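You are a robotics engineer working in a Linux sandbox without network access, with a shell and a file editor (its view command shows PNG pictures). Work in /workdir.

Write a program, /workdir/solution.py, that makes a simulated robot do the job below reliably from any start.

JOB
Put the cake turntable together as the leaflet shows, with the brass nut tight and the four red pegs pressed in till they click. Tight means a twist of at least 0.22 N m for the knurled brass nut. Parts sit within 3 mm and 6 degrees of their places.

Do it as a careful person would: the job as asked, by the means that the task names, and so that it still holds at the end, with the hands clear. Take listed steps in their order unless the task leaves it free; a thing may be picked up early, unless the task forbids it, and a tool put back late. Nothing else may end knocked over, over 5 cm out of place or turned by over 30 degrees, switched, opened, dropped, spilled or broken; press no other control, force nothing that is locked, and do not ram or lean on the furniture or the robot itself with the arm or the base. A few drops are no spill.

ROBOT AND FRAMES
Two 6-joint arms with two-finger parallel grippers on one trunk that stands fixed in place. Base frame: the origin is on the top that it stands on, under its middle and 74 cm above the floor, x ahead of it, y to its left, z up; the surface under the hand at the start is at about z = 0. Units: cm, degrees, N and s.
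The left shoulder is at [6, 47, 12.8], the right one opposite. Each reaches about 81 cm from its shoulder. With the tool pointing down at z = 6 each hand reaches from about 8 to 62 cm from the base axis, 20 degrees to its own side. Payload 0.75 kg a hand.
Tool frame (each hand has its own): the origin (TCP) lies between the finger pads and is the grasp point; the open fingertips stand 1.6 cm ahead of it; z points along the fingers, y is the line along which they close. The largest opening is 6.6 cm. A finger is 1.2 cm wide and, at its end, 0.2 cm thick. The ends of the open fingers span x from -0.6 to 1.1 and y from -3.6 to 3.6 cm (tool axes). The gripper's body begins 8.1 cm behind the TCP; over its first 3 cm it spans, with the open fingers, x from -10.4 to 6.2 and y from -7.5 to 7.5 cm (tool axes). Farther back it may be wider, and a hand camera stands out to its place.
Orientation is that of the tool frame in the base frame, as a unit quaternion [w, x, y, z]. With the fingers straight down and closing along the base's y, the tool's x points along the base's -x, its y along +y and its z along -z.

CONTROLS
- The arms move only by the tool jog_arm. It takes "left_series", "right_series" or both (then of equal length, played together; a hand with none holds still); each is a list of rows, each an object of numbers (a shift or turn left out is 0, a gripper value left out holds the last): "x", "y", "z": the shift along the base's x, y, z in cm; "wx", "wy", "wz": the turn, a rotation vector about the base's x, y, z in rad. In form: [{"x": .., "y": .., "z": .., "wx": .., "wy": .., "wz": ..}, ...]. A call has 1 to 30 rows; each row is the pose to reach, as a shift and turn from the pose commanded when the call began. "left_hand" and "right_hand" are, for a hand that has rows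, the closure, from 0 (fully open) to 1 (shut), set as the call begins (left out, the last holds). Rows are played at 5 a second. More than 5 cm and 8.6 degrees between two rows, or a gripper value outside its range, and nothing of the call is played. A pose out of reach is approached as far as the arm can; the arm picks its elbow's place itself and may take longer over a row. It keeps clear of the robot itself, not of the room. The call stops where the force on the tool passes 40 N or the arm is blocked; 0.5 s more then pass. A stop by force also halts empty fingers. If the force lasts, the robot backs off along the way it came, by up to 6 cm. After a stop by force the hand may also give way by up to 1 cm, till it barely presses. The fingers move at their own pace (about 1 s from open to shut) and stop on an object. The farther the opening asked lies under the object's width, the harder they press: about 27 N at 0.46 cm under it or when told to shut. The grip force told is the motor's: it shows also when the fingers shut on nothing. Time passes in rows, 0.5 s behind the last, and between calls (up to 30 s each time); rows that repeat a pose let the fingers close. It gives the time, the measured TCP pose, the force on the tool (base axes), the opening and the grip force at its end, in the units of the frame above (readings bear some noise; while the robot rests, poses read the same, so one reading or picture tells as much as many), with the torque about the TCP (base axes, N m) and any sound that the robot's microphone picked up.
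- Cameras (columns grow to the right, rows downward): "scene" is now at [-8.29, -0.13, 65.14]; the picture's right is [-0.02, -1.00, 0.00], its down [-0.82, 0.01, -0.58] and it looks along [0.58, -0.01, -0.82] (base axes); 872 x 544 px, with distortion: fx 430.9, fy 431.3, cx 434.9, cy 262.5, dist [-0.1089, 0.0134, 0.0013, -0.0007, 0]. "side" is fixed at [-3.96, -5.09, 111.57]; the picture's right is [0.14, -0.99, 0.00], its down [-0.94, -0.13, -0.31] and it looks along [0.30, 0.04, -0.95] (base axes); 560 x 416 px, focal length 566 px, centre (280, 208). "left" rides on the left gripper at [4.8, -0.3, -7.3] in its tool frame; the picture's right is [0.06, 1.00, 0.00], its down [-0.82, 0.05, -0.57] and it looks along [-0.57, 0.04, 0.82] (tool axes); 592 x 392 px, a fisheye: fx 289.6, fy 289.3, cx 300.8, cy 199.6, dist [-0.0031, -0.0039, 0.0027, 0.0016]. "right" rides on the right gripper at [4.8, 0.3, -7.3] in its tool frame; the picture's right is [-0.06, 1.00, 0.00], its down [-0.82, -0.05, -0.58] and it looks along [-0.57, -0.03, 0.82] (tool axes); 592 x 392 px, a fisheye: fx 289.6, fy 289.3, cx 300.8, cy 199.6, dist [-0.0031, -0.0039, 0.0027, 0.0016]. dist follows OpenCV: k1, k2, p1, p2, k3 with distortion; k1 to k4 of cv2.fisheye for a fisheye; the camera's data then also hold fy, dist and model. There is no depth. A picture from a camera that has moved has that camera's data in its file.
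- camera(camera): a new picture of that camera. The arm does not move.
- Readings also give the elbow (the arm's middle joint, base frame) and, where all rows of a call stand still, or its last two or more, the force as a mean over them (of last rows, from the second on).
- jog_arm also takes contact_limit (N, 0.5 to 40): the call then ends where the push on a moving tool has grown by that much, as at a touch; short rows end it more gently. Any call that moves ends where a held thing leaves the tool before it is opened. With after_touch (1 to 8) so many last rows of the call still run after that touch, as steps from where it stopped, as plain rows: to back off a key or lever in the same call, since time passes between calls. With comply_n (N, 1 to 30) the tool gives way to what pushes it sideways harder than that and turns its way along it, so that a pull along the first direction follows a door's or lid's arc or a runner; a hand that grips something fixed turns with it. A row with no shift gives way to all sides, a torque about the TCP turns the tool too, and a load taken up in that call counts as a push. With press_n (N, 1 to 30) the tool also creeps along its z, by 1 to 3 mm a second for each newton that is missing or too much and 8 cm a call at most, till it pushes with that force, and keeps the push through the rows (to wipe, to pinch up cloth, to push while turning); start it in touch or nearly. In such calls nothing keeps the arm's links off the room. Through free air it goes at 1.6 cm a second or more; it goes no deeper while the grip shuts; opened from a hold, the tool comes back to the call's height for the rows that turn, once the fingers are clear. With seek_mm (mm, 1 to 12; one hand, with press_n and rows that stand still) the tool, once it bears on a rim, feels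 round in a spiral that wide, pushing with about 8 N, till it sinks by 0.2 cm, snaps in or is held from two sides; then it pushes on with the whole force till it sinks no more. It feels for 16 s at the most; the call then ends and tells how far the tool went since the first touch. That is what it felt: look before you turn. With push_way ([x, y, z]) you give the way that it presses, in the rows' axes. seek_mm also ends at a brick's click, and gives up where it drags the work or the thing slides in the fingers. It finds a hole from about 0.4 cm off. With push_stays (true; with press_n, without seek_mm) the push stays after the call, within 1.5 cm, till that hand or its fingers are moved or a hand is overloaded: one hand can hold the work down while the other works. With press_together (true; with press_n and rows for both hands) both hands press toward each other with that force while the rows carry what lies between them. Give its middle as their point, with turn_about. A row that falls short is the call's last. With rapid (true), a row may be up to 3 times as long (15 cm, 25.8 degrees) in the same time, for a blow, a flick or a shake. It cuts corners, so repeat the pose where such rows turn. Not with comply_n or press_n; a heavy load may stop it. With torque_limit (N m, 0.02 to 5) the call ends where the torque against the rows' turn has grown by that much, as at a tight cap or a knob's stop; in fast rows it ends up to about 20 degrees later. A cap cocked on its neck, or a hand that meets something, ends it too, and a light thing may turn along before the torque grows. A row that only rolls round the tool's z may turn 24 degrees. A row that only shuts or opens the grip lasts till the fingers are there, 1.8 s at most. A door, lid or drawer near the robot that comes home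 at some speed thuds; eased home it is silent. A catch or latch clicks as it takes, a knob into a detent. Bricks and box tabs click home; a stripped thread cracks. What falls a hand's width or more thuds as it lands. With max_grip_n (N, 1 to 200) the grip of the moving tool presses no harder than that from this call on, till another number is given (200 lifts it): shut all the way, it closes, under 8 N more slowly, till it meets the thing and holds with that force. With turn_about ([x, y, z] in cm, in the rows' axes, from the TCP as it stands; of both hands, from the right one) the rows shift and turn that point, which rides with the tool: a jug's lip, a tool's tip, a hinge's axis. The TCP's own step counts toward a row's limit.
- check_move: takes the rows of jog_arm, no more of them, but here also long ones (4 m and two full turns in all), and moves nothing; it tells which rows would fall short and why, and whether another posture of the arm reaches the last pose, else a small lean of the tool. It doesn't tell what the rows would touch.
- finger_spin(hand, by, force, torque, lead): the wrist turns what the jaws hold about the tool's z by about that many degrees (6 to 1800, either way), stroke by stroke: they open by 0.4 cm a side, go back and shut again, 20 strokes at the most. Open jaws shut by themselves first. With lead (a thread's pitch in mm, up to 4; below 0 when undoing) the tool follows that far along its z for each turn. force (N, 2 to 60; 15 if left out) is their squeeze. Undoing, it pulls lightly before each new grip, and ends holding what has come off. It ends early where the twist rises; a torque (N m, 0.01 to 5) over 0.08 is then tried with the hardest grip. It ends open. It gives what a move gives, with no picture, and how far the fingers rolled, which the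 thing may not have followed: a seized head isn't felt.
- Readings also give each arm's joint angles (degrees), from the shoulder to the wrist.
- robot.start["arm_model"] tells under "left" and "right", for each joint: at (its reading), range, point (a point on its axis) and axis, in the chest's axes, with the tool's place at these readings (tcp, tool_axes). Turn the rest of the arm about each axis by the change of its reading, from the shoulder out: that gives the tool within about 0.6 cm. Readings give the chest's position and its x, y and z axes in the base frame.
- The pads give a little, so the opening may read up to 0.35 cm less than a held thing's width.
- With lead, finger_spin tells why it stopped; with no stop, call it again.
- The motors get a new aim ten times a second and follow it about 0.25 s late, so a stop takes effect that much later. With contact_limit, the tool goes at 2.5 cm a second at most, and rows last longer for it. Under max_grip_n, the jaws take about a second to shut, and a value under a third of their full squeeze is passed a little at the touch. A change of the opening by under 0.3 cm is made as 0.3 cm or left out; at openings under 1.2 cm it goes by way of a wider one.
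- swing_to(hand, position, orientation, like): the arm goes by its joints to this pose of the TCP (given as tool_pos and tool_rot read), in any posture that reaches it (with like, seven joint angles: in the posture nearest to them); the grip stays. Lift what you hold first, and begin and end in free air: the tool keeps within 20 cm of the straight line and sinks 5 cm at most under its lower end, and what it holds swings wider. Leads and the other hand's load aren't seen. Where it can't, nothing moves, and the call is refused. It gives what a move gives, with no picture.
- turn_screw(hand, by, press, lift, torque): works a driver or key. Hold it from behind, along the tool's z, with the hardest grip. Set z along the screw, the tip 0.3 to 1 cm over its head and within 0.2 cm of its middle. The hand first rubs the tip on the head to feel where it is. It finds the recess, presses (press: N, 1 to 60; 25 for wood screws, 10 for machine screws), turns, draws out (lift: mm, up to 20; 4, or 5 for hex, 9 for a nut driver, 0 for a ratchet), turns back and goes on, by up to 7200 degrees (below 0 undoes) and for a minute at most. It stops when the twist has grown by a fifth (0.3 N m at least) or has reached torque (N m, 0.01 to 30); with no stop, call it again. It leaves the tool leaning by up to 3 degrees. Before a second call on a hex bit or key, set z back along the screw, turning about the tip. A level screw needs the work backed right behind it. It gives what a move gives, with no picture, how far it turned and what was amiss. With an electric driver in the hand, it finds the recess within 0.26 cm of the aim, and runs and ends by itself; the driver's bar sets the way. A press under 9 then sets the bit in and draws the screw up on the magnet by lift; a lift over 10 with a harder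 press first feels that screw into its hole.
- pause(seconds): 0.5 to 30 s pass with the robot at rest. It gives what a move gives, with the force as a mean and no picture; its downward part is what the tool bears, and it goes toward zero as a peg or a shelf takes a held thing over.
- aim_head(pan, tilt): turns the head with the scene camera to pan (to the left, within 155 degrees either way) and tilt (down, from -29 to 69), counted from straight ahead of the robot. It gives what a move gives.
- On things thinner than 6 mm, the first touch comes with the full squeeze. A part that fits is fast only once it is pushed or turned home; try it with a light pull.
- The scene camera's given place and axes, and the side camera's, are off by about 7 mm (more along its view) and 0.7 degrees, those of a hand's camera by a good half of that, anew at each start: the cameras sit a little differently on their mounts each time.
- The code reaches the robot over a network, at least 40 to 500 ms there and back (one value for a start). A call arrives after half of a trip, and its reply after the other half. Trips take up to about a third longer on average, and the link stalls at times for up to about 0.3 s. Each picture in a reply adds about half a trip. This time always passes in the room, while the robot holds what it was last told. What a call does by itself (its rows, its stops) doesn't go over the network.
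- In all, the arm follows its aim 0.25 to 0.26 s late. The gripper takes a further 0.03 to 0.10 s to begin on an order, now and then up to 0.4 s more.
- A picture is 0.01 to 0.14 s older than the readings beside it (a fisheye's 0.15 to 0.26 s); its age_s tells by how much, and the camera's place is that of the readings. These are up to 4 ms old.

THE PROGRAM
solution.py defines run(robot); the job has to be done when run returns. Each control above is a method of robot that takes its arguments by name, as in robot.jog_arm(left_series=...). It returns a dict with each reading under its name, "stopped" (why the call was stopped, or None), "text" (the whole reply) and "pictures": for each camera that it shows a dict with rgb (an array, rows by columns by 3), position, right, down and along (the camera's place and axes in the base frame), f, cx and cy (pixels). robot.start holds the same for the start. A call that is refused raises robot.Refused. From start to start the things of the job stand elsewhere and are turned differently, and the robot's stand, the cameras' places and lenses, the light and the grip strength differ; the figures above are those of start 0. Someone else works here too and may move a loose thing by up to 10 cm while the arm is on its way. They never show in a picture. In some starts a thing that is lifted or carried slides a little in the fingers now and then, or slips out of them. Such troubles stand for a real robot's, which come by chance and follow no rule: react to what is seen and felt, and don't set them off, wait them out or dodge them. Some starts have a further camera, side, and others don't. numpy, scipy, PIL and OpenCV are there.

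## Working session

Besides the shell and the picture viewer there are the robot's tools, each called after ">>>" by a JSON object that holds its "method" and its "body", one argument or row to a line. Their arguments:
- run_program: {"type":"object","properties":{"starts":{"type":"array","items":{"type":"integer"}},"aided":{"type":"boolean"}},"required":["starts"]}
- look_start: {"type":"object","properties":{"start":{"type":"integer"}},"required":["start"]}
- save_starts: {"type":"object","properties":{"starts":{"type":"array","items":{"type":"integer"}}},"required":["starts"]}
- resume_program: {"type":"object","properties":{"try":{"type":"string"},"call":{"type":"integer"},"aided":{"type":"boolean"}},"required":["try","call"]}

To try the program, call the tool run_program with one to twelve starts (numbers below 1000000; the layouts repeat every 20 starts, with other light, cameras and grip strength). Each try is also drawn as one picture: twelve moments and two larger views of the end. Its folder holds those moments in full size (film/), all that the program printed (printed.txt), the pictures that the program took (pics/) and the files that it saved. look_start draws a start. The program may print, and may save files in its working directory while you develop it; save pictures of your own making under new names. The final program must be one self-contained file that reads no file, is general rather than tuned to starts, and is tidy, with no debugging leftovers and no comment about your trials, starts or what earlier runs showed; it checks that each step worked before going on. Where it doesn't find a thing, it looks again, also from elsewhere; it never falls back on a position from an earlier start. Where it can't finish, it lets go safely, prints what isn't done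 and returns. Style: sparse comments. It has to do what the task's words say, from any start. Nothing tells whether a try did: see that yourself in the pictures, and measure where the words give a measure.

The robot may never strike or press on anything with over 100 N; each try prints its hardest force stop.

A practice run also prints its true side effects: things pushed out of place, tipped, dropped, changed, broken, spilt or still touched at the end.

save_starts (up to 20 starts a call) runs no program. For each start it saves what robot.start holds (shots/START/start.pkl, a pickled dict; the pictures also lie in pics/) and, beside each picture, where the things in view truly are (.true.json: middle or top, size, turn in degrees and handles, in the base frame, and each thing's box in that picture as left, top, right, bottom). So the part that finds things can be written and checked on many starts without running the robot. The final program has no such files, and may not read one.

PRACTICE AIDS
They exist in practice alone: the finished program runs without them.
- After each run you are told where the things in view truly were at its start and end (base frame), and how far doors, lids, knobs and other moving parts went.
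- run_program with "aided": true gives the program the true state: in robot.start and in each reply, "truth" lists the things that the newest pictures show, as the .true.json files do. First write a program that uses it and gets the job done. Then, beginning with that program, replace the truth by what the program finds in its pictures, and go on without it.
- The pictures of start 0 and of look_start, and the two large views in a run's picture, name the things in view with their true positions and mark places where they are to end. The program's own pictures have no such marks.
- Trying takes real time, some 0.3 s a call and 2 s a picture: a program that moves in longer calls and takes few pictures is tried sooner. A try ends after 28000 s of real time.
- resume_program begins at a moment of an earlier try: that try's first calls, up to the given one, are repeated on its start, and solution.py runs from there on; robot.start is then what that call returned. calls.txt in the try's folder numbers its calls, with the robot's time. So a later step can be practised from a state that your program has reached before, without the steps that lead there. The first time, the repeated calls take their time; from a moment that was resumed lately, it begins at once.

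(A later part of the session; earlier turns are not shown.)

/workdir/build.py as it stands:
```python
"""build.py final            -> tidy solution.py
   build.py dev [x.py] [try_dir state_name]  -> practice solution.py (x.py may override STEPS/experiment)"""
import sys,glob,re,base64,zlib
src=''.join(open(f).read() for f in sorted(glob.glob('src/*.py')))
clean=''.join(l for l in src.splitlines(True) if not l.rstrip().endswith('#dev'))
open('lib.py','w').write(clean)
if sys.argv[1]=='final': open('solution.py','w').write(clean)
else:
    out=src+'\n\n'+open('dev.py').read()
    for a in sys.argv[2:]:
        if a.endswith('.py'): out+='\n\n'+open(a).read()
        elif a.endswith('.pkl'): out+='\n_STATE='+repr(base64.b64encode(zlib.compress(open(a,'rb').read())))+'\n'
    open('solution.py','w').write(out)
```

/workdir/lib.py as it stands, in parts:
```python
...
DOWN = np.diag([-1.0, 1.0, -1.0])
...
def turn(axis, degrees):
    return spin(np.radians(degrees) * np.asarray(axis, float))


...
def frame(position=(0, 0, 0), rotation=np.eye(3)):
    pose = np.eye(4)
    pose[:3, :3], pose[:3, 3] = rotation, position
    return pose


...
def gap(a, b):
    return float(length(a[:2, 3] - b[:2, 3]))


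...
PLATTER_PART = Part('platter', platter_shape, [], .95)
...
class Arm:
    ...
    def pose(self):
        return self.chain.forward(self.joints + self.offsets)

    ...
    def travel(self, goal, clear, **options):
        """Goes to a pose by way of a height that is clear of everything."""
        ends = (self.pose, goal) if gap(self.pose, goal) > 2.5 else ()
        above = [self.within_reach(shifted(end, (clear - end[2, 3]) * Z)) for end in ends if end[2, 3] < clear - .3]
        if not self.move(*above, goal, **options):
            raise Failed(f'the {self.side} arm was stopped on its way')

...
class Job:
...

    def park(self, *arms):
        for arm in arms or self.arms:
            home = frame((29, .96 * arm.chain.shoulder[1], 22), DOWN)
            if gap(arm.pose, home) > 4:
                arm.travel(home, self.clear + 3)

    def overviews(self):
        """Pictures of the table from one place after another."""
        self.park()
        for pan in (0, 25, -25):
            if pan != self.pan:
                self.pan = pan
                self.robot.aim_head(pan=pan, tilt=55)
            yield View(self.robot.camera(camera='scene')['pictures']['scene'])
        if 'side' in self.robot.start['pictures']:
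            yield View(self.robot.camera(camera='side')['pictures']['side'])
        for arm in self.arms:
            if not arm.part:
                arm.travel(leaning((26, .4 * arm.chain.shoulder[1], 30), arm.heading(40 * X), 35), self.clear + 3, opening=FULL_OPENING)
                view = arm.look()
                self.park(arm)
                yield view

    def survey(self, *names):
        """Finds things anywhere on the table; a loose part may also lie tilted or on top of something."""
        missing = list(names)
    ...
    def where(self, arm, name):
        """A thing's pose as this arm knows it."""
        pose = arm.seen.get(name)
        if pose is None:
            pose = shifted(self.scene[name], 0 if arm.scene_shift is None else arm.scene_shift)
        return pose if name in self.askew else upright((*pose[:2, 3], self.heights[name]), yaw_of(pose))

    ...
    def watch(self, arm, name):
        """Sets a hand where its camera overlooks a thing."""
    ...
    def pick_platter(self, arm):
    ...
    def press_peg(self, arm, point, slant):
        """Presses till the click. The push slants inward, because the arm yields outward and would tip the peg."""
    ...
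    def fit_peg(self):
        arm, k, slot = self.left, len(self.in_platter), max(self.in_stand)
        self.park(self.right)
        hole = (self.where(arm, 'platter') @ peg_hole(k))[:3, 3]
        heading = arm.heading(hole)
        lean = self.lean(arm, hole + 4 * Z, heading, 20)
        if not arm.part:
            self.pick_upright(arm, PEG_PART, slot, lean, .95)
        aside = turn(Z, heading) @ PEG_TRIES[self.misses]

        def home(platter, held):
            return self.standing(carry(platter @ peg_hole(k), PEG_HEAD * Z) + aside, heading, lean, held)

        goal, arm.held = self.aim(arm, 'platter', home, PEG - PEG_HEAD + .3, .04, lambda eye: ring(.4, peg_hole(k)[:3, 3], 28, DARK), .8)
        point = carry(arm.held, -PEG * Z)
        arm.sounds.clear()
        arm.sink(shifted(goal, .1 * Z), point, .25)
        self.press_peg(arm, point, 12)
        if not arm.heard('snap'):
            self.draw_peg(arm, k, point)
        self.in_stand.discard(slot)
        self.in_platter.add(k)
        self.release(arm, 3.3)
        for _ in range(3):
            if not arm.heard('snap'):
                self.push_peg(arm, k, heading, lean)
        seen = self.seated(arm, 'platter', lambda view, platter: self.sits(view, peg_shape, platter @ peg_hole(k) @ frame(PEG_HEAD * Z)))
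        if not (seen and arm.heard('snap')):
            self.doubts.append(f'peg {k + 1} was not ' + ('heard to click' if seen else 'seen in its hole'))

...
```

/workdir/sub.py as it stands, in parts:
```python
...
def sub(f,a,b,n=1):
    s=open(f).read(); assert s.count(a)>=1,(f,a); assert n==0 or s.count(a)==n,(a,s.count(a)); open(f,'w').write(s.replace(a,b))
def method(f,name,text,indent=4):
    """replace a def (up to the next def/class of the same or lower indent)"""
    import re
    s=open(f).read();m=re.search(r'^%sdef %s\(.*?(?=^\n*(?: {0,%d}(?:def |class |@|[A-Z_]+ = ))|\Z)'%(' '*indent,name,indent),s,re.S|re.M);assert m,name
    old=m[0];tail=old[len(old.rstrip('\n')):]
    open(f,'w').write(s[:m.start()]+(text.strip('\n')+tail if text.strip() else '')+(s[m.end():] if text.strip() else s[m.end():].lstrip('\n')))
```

View /workdir/runs/040_start156/v0329_watched.jpg

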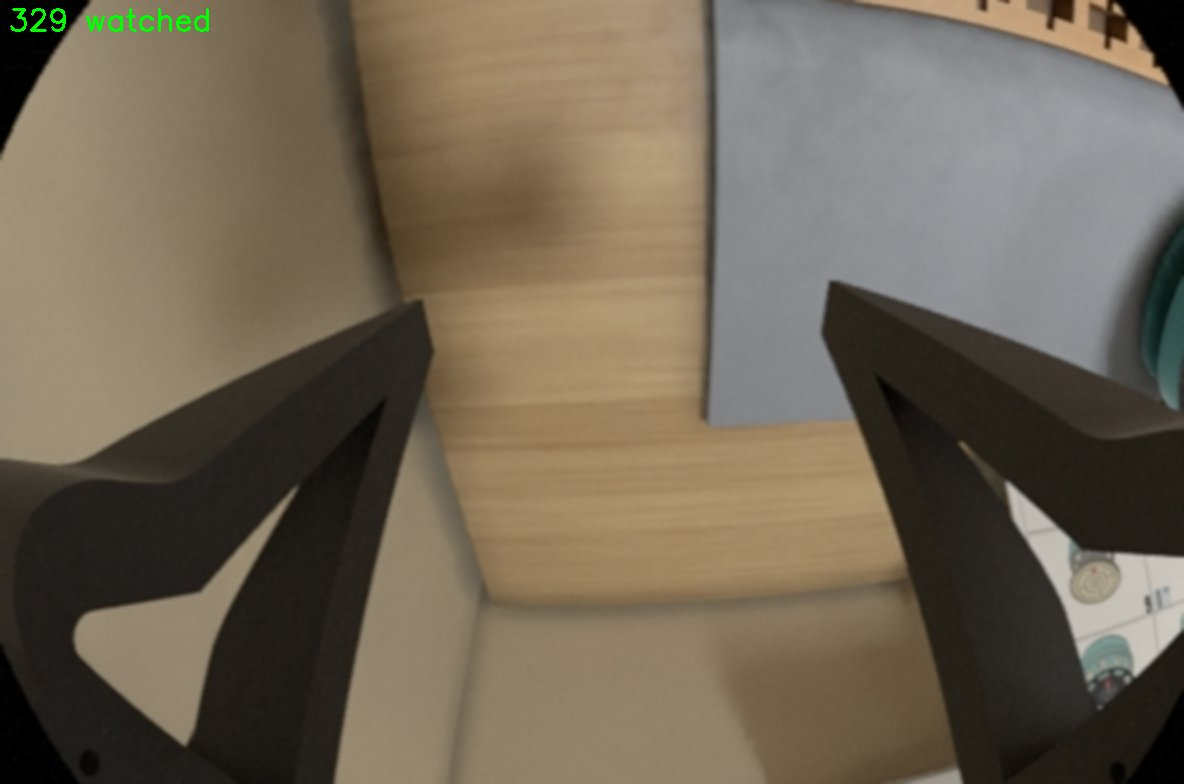

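```bash
cd /workdir && cp -r src src_v6 && cat sub.py && cat t21.py && python3 t21.py 040 | cut -c1-220
```

```text
G,V,S,D,A,J=['src/'+n+'.py' for n in('a_geometry','b_vision','c_shapes','d_survey','e_arm','f_job')]
def sub(f,a,b,n=1):
    s=open(f).read(); assert s.count(a)>=1,(f,a); assert n==0 or s.count(a)==n,(a,s.count(a)); open(f,'w').write(s.replace(a,b))
def method(f,name,text,indent=4):
    """replace a def (up to the next def/class of the same or lower indent)"""
    import re
    s=open(f).read();m=re.search(r'^%sdef %s\(.*?(?=^\n*(?: {0,%d}(?:def |class |@|[A-Z_]+ = ))|\Z)'%(' '*indent,name,indent),s,re.S|re.M);assert m,name
    old=m[0];tail=old[len(old.rstrip('\n')):]
    open(f,'w').write(s[:m.start()]+(text.strip('\n')+tail if text.strip() else '')+(s[m.end():] if text.strip() else s[m.end():].lstrip('\n')))
import pickle,sys,glob,numpy as np
from scipy.spatial.transform import Rotation as R
np.set_printoptions(precision=2,suppress=True,linewidth=200)
def peg(r,p):
    t=[x for x in (r.get('truth') or []) if 'peg' in x['name'] and np.hypot(*(np.array(x['centre'][:2])-p[:2]))<2]
    return t[0] if t else None
for d in sorted(sum((glob.glob(f'runs/{a}*') for a in sys.argv[1:]),[])):
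    L=pickle.load(open(d+'/log.pkl','rb'))
    for i,e in enumerate(L):
        if e['kw'].get('press_n')==12 and 'seek_mm' not in e['kw']:
            r0=L[i-1]['r'];p0=np.array(r0['left_tool_pos']);u=p0[:2]-[6,47];u/=np.linalg.norm(u);v=np.array([-u[1],u[0]])
            out=[];j=i-1
            while j==i-1 or 'press_n' in L[j]['kw']:
                r=L[j]['r'];p=np.array(r['left_tool_pos']);f=np.array(r['left_contact_force']);t=peg(r,p)
                out.append(f"|{(p-p0)[:2]@u:5.2f}{(p-p0)[:2]@v:6.2f}{(p-p0)[2]:6.2f} F{f[:2]@u:4.0f}{f[2]:3.0f} "+(f"z{t['centre'][2]:.1f} t{t['tilt']:<2d}" if t else ' '*9)+('S' if r.get('heard') else ' '));j+=1
            late=any(L[k]['r'].get('heard') for k in (j,))
            print(d[5:8],d[-3:],f"{np.linalg.norm(p0[:2]-[6,47]):.0f}",out[0][19:],''.join(out[1:]),'late' if late else '')
040 136 53 F  12  3 z12.3 t1   |-0.13  0.01 -0.28 F   8 11 z12.0 t3  |-0.22 -0.00 -0.68 F   4 15 z11.6 t4 S 
040 136 47 F  10  3 z12.3 t3   |-0.05 -0.00 -0.04 F   5 13 z12.3 t5  |-0.02 -0.01 -0.06 F   1 19 z12.3 t6   
040 136 47 F   6 11 z12.0 t2   | 0.03 -0.01 -0.10 F   3 14 z11.9 t3  | 0.01  0.01 -0.44 F   3 18 z11.6 t3 S 
040 136 55 F  11  1 z12.3 t1   |-0.17 -0.03 -0.31 F   9 11 z12.0 t3  |-0.26 -0.06 -0.73 F   9 15 z11.6 t4 S 
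040 136 60 F  16  6            |-0.11 -0.03 -0.01 F  11 12           |-0.17 -0.05 -0.03 F   9 16            
040 136 60 F  16  6            |-0.09 -0.02 -0.11 F  12 10           |-0.17 -0.03 -0.32 F  12 15           |-0.23 -0.03 -0.61 F  10 22          S 
040 152 53 F  12  5 z12.2 t3   |-0.09  0.05 -0.24 F   7 12 z12.0 t5  |-0.20  0.04 -0.58 F   7 14 z11.6 t6 S 
040 152 47 F   5  8 z12.1 t1   | 0.00  0.02 -0.25 F   4 15 z11.9 t2  | 0.03  0.04 -0.57 F   2 19 z11.6 t2 S 
040 152 55 F  13  3 z12.3 t1   |-0.13  0.02 -0.31 F  10 11 z12.0 t3  |-0.29  0.01 -0.69 F   5 14 z11.6 t4 S 
040 152 60 F  16  4            |-0.12  0.07 -0.03 F  12 11           |-0.19  0.07 -0.05 F   9 16            
040 152 60 F  14  2            |-0.17  0.03 -0.20 F  10 10           |-0.24  0.04 -0.39 F  11 14           |-0.32  0.05 -0.71 F   7 21          S 
040 153 53 F  -5  4 z12.2 t1   | 0.19  0.05 -0.28 F   5 15 z11.9 t2  | 0.12  0.05 -0.60 F   4 18 z11.6 t2 S 
040 153 48 F   7 10 z12.1 t2   | 0.04 -0.01 -0.14 F   3 14 z11.9 t3  | 0.02 -0.01 -0.47 F   2 18 z11.6 t4 S 
040 153 57 F   5  6 z12.1 t2   | 0.01  0.02 -0.17 F   9 14 z11.9 t3  |-0.09  0.01 -0.50 F   8 18 z11.6 t4 S 
040 153 61 F  17  3            |-0.13  0.07 -0.16 F  14 10           |-0.25  0.08 -0.34 F  11 16           |-0.34  0.12 -0.65 F   9 21          S 
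040 154 52 F  -7  5 z12.2 t0   | 0.29 -0.04 -0.29 F   7 13 z11.9 t1  | 0.26 -0.08 -0.62 F   8 16 z11.6 t2 S 
040 154 48 F   2 10 z12.1 t2   | 0.03 -0.02 -0.17 F   3 13 z11.9 t2  | 0.00 -0.08 -0.52 F   2 19 z11.6 t3 S 
040 154 56 F  11  2 z12.3 t2   |-0.09 -0.09 -0.26 F   8 10 z12.0 t4  |-0.30 -0.16 -0.66 F   5 13 z11.7 t5 S 
040 154 60 F  17  3            |-0.13 -0.05 -0.18 F  13 10           |-0.21 -0.09 -0.38 F  10 15           |-0.23 -0.15 -0.69 F   9 21          S 
040 155 52 F  -8  4 z12.2 t1   | 0.25  0.05 -0.24 F   5 14 z11.9 t0  | 0.23  0.05 -0.58 F   5 17 z11.6 t1 S 
040 155 47 F   9  5 z12.2 t2   |-0.04  0.02 -0.27 F   5 12 z11.9 t4  |-0.02  0.04 -0.61 F   6 16 z11.6 t5 S 
040 155 56 F   7  8 z12.1 t0   | 0.07  0.04 -0.14 F   8 13 z11.9 t1  |-0.04  0.05 -0.51 F   8 15 z11.6 t2 S 
040 155 59 F  15  2            |-0.12  0.04 -0.07 F  10 10           |-0.20  0.09 -0.10 F   8 16            
040 155 60 F   8 12            | 0.01  0.02 -0.15 F   8 14           |-0.08  0.04 -0.52 F   9 16          S 
040 158 54 F   5  9 z12.0 t1   | 0.09 -0.03 -0.10 F   8 14 z11.9 t2  | 0.02 -0.08 -0.45 F   6 17 z11.6 t3 S 
040 158 47 F   9  3 z12.2 t2   |-0.06 -0.05 -0.26 F   6 13 z12.0 t4  |-0.07 -0.06 -0.59 F   4 16 z11.6 t5 S 
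040 158 54 F  12  2 z12.3 t2   |-0.14 -0.04 -0.25 F   8 11 z12.0 t4  |-0.21 -0.09 -0.63 F   2 15 z11.6 t5 S 
040 158 60 F   7 10            |-0.04 -0.03 -0.14 F   6 13           |-0.12 -0.03 -0.49 F   6 14          S 
040 160 53 F  -7  3 z12.2 t0   | 0.29  0.00 -0.30 F   9 14 z11.9 t2  | 0.28 -0.04 -0.66 F   6 18 z11.6 t3 S 
040 160 47 F  -4  7 z12.2 t0   | 0.19  0.07 -0.26 F   1 14 z11.9 t1  | 0.19  0.08 -0.60 F   3 19 z11.6 t2 S 
040 160 55 F  14  3 z12.3 t2   |-0.10 -0.02 -0.28 F   8 11 z12.0 t4  |-0.22 -0.05 -0.63 F   5 12 z11.6 t5 S 
040 160 60 F  14  3            |-0.13 -0.01 -0.20 F  11 10           |-0.19 -0.01 -0.41 F  10 15           |-0.26  0.02 -0.74 F  10 20          S 
040 161 51 F  11  2 z12.3 t3   |-0.09  0.01 -0.33 F   6 11 z12.0 t5  |-0.18  0.00 -0.68 F   3 15 z11.6 t6 S 
040 161 46 F  10  3 z12.3 t3   |-0.05 -0.00 -0.34 F   4 12 z11.9 t6  |-0.10  0.02 -0.68 F   1 18 z11.6 t7 S 
040 161 54 F  12  5 z12.2 t1   |-0.10 -0.05 -0.26 F   7 11 z12.0 t3  |-0.19 -0.10 -0.63 F   6 13 z11.6 t4 S 
040 161 58 F  13  5            |-0.09  0.01 -0.20 F  12 10           |-0.14  0.01 -0.46 F   8 11           |-0.18  0.03 -0.62 F   6 20          S 
040 162 52 F  10  2 z12.3 t2   |-0.04  0.03 -0.03 F   7 13 z12.3 t4  | 0.01  0.04 -0.05 F   5 18 z12.3 t6   
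040 162 51 F  12  4 z12.3 t2   | 0.05  0.02 -0.04 F   7 12 z12.3 t4  | 0.09  0.05 -0.09 F   7 17 z12.3 t6   
040 162 51 F  -5  6 z12.2 t1   | 0.33  0.02 -0.26 F   7 14 z11.9 t2  | 0.29  0.07 -0.56 F   7 18 z11.6 t3 S 
040 162 47 F   1 10 z12.2 t1   | 0.08 -0.08 -0.29 F   2 14 z11.9 t1  | 0.11 -0.13 -0.66 F   3 18 z11.6 t0 S 
040 162 56 F  14  4 z12.2 t4   |-0.10  0.01 -0.30 F  10 12 z12.0 t5  |-0.19 -0.01 -0.61 F   6 14 z11.6 t7 S 
040 162 60 F  13  5            |-0.10  0.05 -0.18 F  12 11           |-0.16  0.02 -0.36 F   9 16           |-0.20 -0.00 -0.66 F   7 22          S 
040 163 54 F  11  4 z12.3 t2   |-0.07 -0.02  0.01 F   6 13 z12.3 t5  |-0.09 -0.03  0.01 F   4 17 z12.3 t6   
040 163 54 F   6  9 z12.1 t1   | 0.06 -0.04 -0.18 F   6 12 z11.9 t2  |-0.05 -0.07 -0.51 F   6 17 z11.6 t2 S 
040 163 47 F  10  2 z12.2 t2   |-0.07  0.01 -0.27 F   5 11 z12.0 t4  |-0.12 -0.00 -0.59 F   2 18 z11.6 t5 S 
040 163 55 F  13  3 z12.2 t2   |-0.13 -0.03 -0.23 F   9 11 z12.0 t4  |-0.20 -0.03 -0.60 F   6 14 z11.6 t5 S 
040 163 61 F  14  2            |-0.18 -0.03 -0.17 F  13 10           |-0.28 -0.04 -0.38 F   8 16           |-0.38 -0.06 -0.67 F   8 21          S 
040 169 53 F   7  8 z12.1 t2   | 0.10  0.04 -0.21 F   7 14 z11.9 t3  | 0.06  0.04 -0.59 F   8 16 z11.6 t4 S 
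040 169 47 F   8  4 z12.3 t4   |-0.00  0.03 -0.03 F   1 16 z12.3 t6  | 0.00  0.04 -0.04 F  -1 20 z12.3 t7   
040 169 47 F   1  7 z12.2 t1   |-0.01  0.02 -0.31 F  -1 15 z11.9 t2  |-0.02  0.05 -0.66 F  -2 20 z11.6 t2 S 
040 169 55 F   7  8 z12.1 t2   | 0.05  0.02 -0.18 F   9 12 z12.0 t3  |-0.03 -0.01 -0.52 F   7 16 z11.6 t4 S 
040 169 60 F  16  3            |-0.15  0.02 -0.21 F  14 10           |-0.26  0.04 -0.42 F  11 16           |-0.31  0.05 -0.74 F   7 22          S 
```

```bash
cd /workdir && cat > /tmp/e.py <<'EOF'
from sub import *
method(J,'park','''
    def park(self, *arms):
        """Moves hands out to their sides; one that holds the platter keeps it level."""
        for arm in arms or self.arms:
            side, level = arm.chain.shoulder[1], arm.part is PLATTER_PART
            home = frame((arm.pose[0, 3], .8 * side, 19), arm.pose[:3, :3]) if level else frame((29, .96 * side, 22), DOWN)
            if gap(arm.pose, home) > 4:
                arm.travel(home, self.clear + 3, step=1.6 if level else 3.2)
''')
sub(J,'''            self.park(arm)
            self.watch(watcher, 'cover')
            self.pick_platter(arm)
        cover = self.where(arm, 'cover')
''','''            self.park(arm)
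            self.pick_platter(arm)
        self.watch(watcher, 'cover')
        cover = self.where(arm, 'cover')
''')
sub(J,'''        self.press_peg(arm, point, 12)
''','''        self.press_peg(arm, point, np.clip(16 - .8 * arm.force @ turn(Z, heading) @ X, 3, 14))
''')
EOF
PYTHONPATH=. python3 /tmp/e.py && python3 build.py dev && cat dev.py | head -120
```

```text
import pickle as _pk,base64 as _b64,zlib as _zl,traceback as _tb,re as _re
np.set_printoptions(precision=2,suppress=True,linewidth=200)
_OUT=open('said.txt','w',buffering=1)
def note(*a): print(*a,file=_OUT)
_LOG=[];_FITS=[];_JOB=[None];_STATEOF=lambda:{k:copy.copy(getattr(_JOB[0],k)) for k in('in_rack','in_base','in_stand','in_platter','done')};_STATE=None
class _Spy:
    def __init__(s,robot): s._r=robot; s.start=robot.start; s.Refused=robot.Refused; s.n=0; s.truth=robot.start.get('truth'); s.t=0; s.pictures=0
    def __getattr__(s,name):
        f=getattr(s._r,name)
        def call(**kw):
            r=f(**kw); s.n+=1; s.pictures+=name=='camera'
            if r.get('truth') is not None: s.truth=r['truth']
            s.t=r.get('time',s.t)
            _LOG.append(dict(n=s.n,name=name,kw=kw,r={k:v for k,v in r.items() if k not in('pictures',)}))
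            extra=[l for l in r['text'].split('\n') if l and not l.startswith(('left','right','chest','head','time','taken','stops so far'))]
            if extra or r['stopped']: note('   #',s.n,name,[e.replace('; the commanded pose is now the measured one','') for e in extra or [r['stopped']]])
            return r
        return call
_SPY=[None]
def say(*a):
    if a and isinstance(a[0],str) and a[0][:3].isupper(): print(f'[{_SPY[0].n}]',*a)
    note(f'[{_SPY[0].n} {_SPY[0].t:.0f}s]',*[round(float(x),2) if isinstance(x,(float,np.floating)) else x for x in a])
def show(p): return f'{p[:3,3]} rv{np.degrees(rotvec(p[:3,:3])).round(1)}'
def off(a,b): return difference(a,b)*[1,1,1,57.3,57.3,57.3]
def truth(word,near=None,within=3):
    t=[(x['centre'],x['yaw'],x['tilt']) for x in (_SPY[0].truth or []) if word in x['name']]
    return [x for x in t if near is None or length(np.array(x[0][:2])-near[:2])<within]
def snap(view,name,*pairs):
    im=cv2.resize(np.clip(255*(view.rgb/255)**.8,0,255).astype(np.uint8)[:,:,::-1],None,fx=2,fy=2,interpolation=cv2.INTER_CUBIC)
    for shape,pose in pairs:
        pts,tg,n,found=view.matches(shape,pose,2.5);px=view.project(pts)
        for p,t,f in zip(px,tg,found): cv2.circle(im,tuple(((p+.5)*2).astype(int)),2,(255,0,255) if f and length(p-t)<1 else (0,0,255),-1)
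    _FITS.append(dict(n=_SPY[0].n,name=name,number=getattr(view,'number',None),camera=view.pose,hand=getattr(view,'hand',None),poses=[p for _,p in pairs],blind=cv2.imencode('.png',(view.blind>.5).astype(np.uint8))[1],state=_STATEOF()))
    cv2.putText(im,f'{_SPY[0].n} {name}',(8,30),0,1,(0,255,0),2)
    cv2.imwrite(f'v{_SPY[0].n:04d}_{name}.jpg',im,[1,85])
def _plain(o,skip): return {k:v for k,v in vars(o).items() if k not in skip}
def checkpoint(job,name):
    st=dict(n=_SPY[0].n,job=_plain(job,('robot','left','right','arms')),
            arms=[dict(_plain(a,('robot','rays','reply','chain','partner')),chain=vars(a.chain),part=a.part and a.part.name) for a in job.arms],lens=job.lens_for_dev)
    _pk.dump(st,open(f's{_SPY[0].n:04d}_{name}.pkl','wb'));say('=====',name)
def _restore(spy):
    st=_pk.loads(_zl.decompress(_b64.b64decode(_STATE)));spy.n=st['n']
    job=Job.__new__(Job);vars(job).update(st['job']);job.robot=spy;arms=[]
    for d,lens in zip(st['arms'],st['lens']):
        a=Arm.__new__(Arm);c=Chain.__new__(Chain);vars(c).update(d['chain']);vars(a).update(d);a.chain=c;a.part=a.part and globals()[a.part.upper()+'_PART'];a.robot=spy;a.sounds=[]
        v=View.__new__(View);v.centre,v.focal,shape=lens;v.blind=np.zeros(shape);a.rays=v.rays();arms.append(a)
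    job.left,job.right=job.arms=tuple(arms);job.left.partner,job.right.partner=job.right,job.left
    return job
def experiment(job):
    job.work()
    if job.pan is not None: job.robot.camera(camera='scene')
def run(robot):
    spy=_Spy(robot);_SPY[0]=spy
    try:
        if _STATE: job=_restore(spy)
        else:
            job=Job(spy);job.lens_for_dev=[(v.centre,v.focal,v.blind.shape) for v in (View(robot.start['pictures'][s]) for s in('left','right'))]
        _JOB[0]=job;experiment(job)
    except Exception: note(_tb.format_exc());print(_tb.format_exc()[-250:])
    finally: _pk.dump(_LOG,open('log.pkl','wb'));_pk.dump(_FITS,open('fits.pkl','wb'))
```

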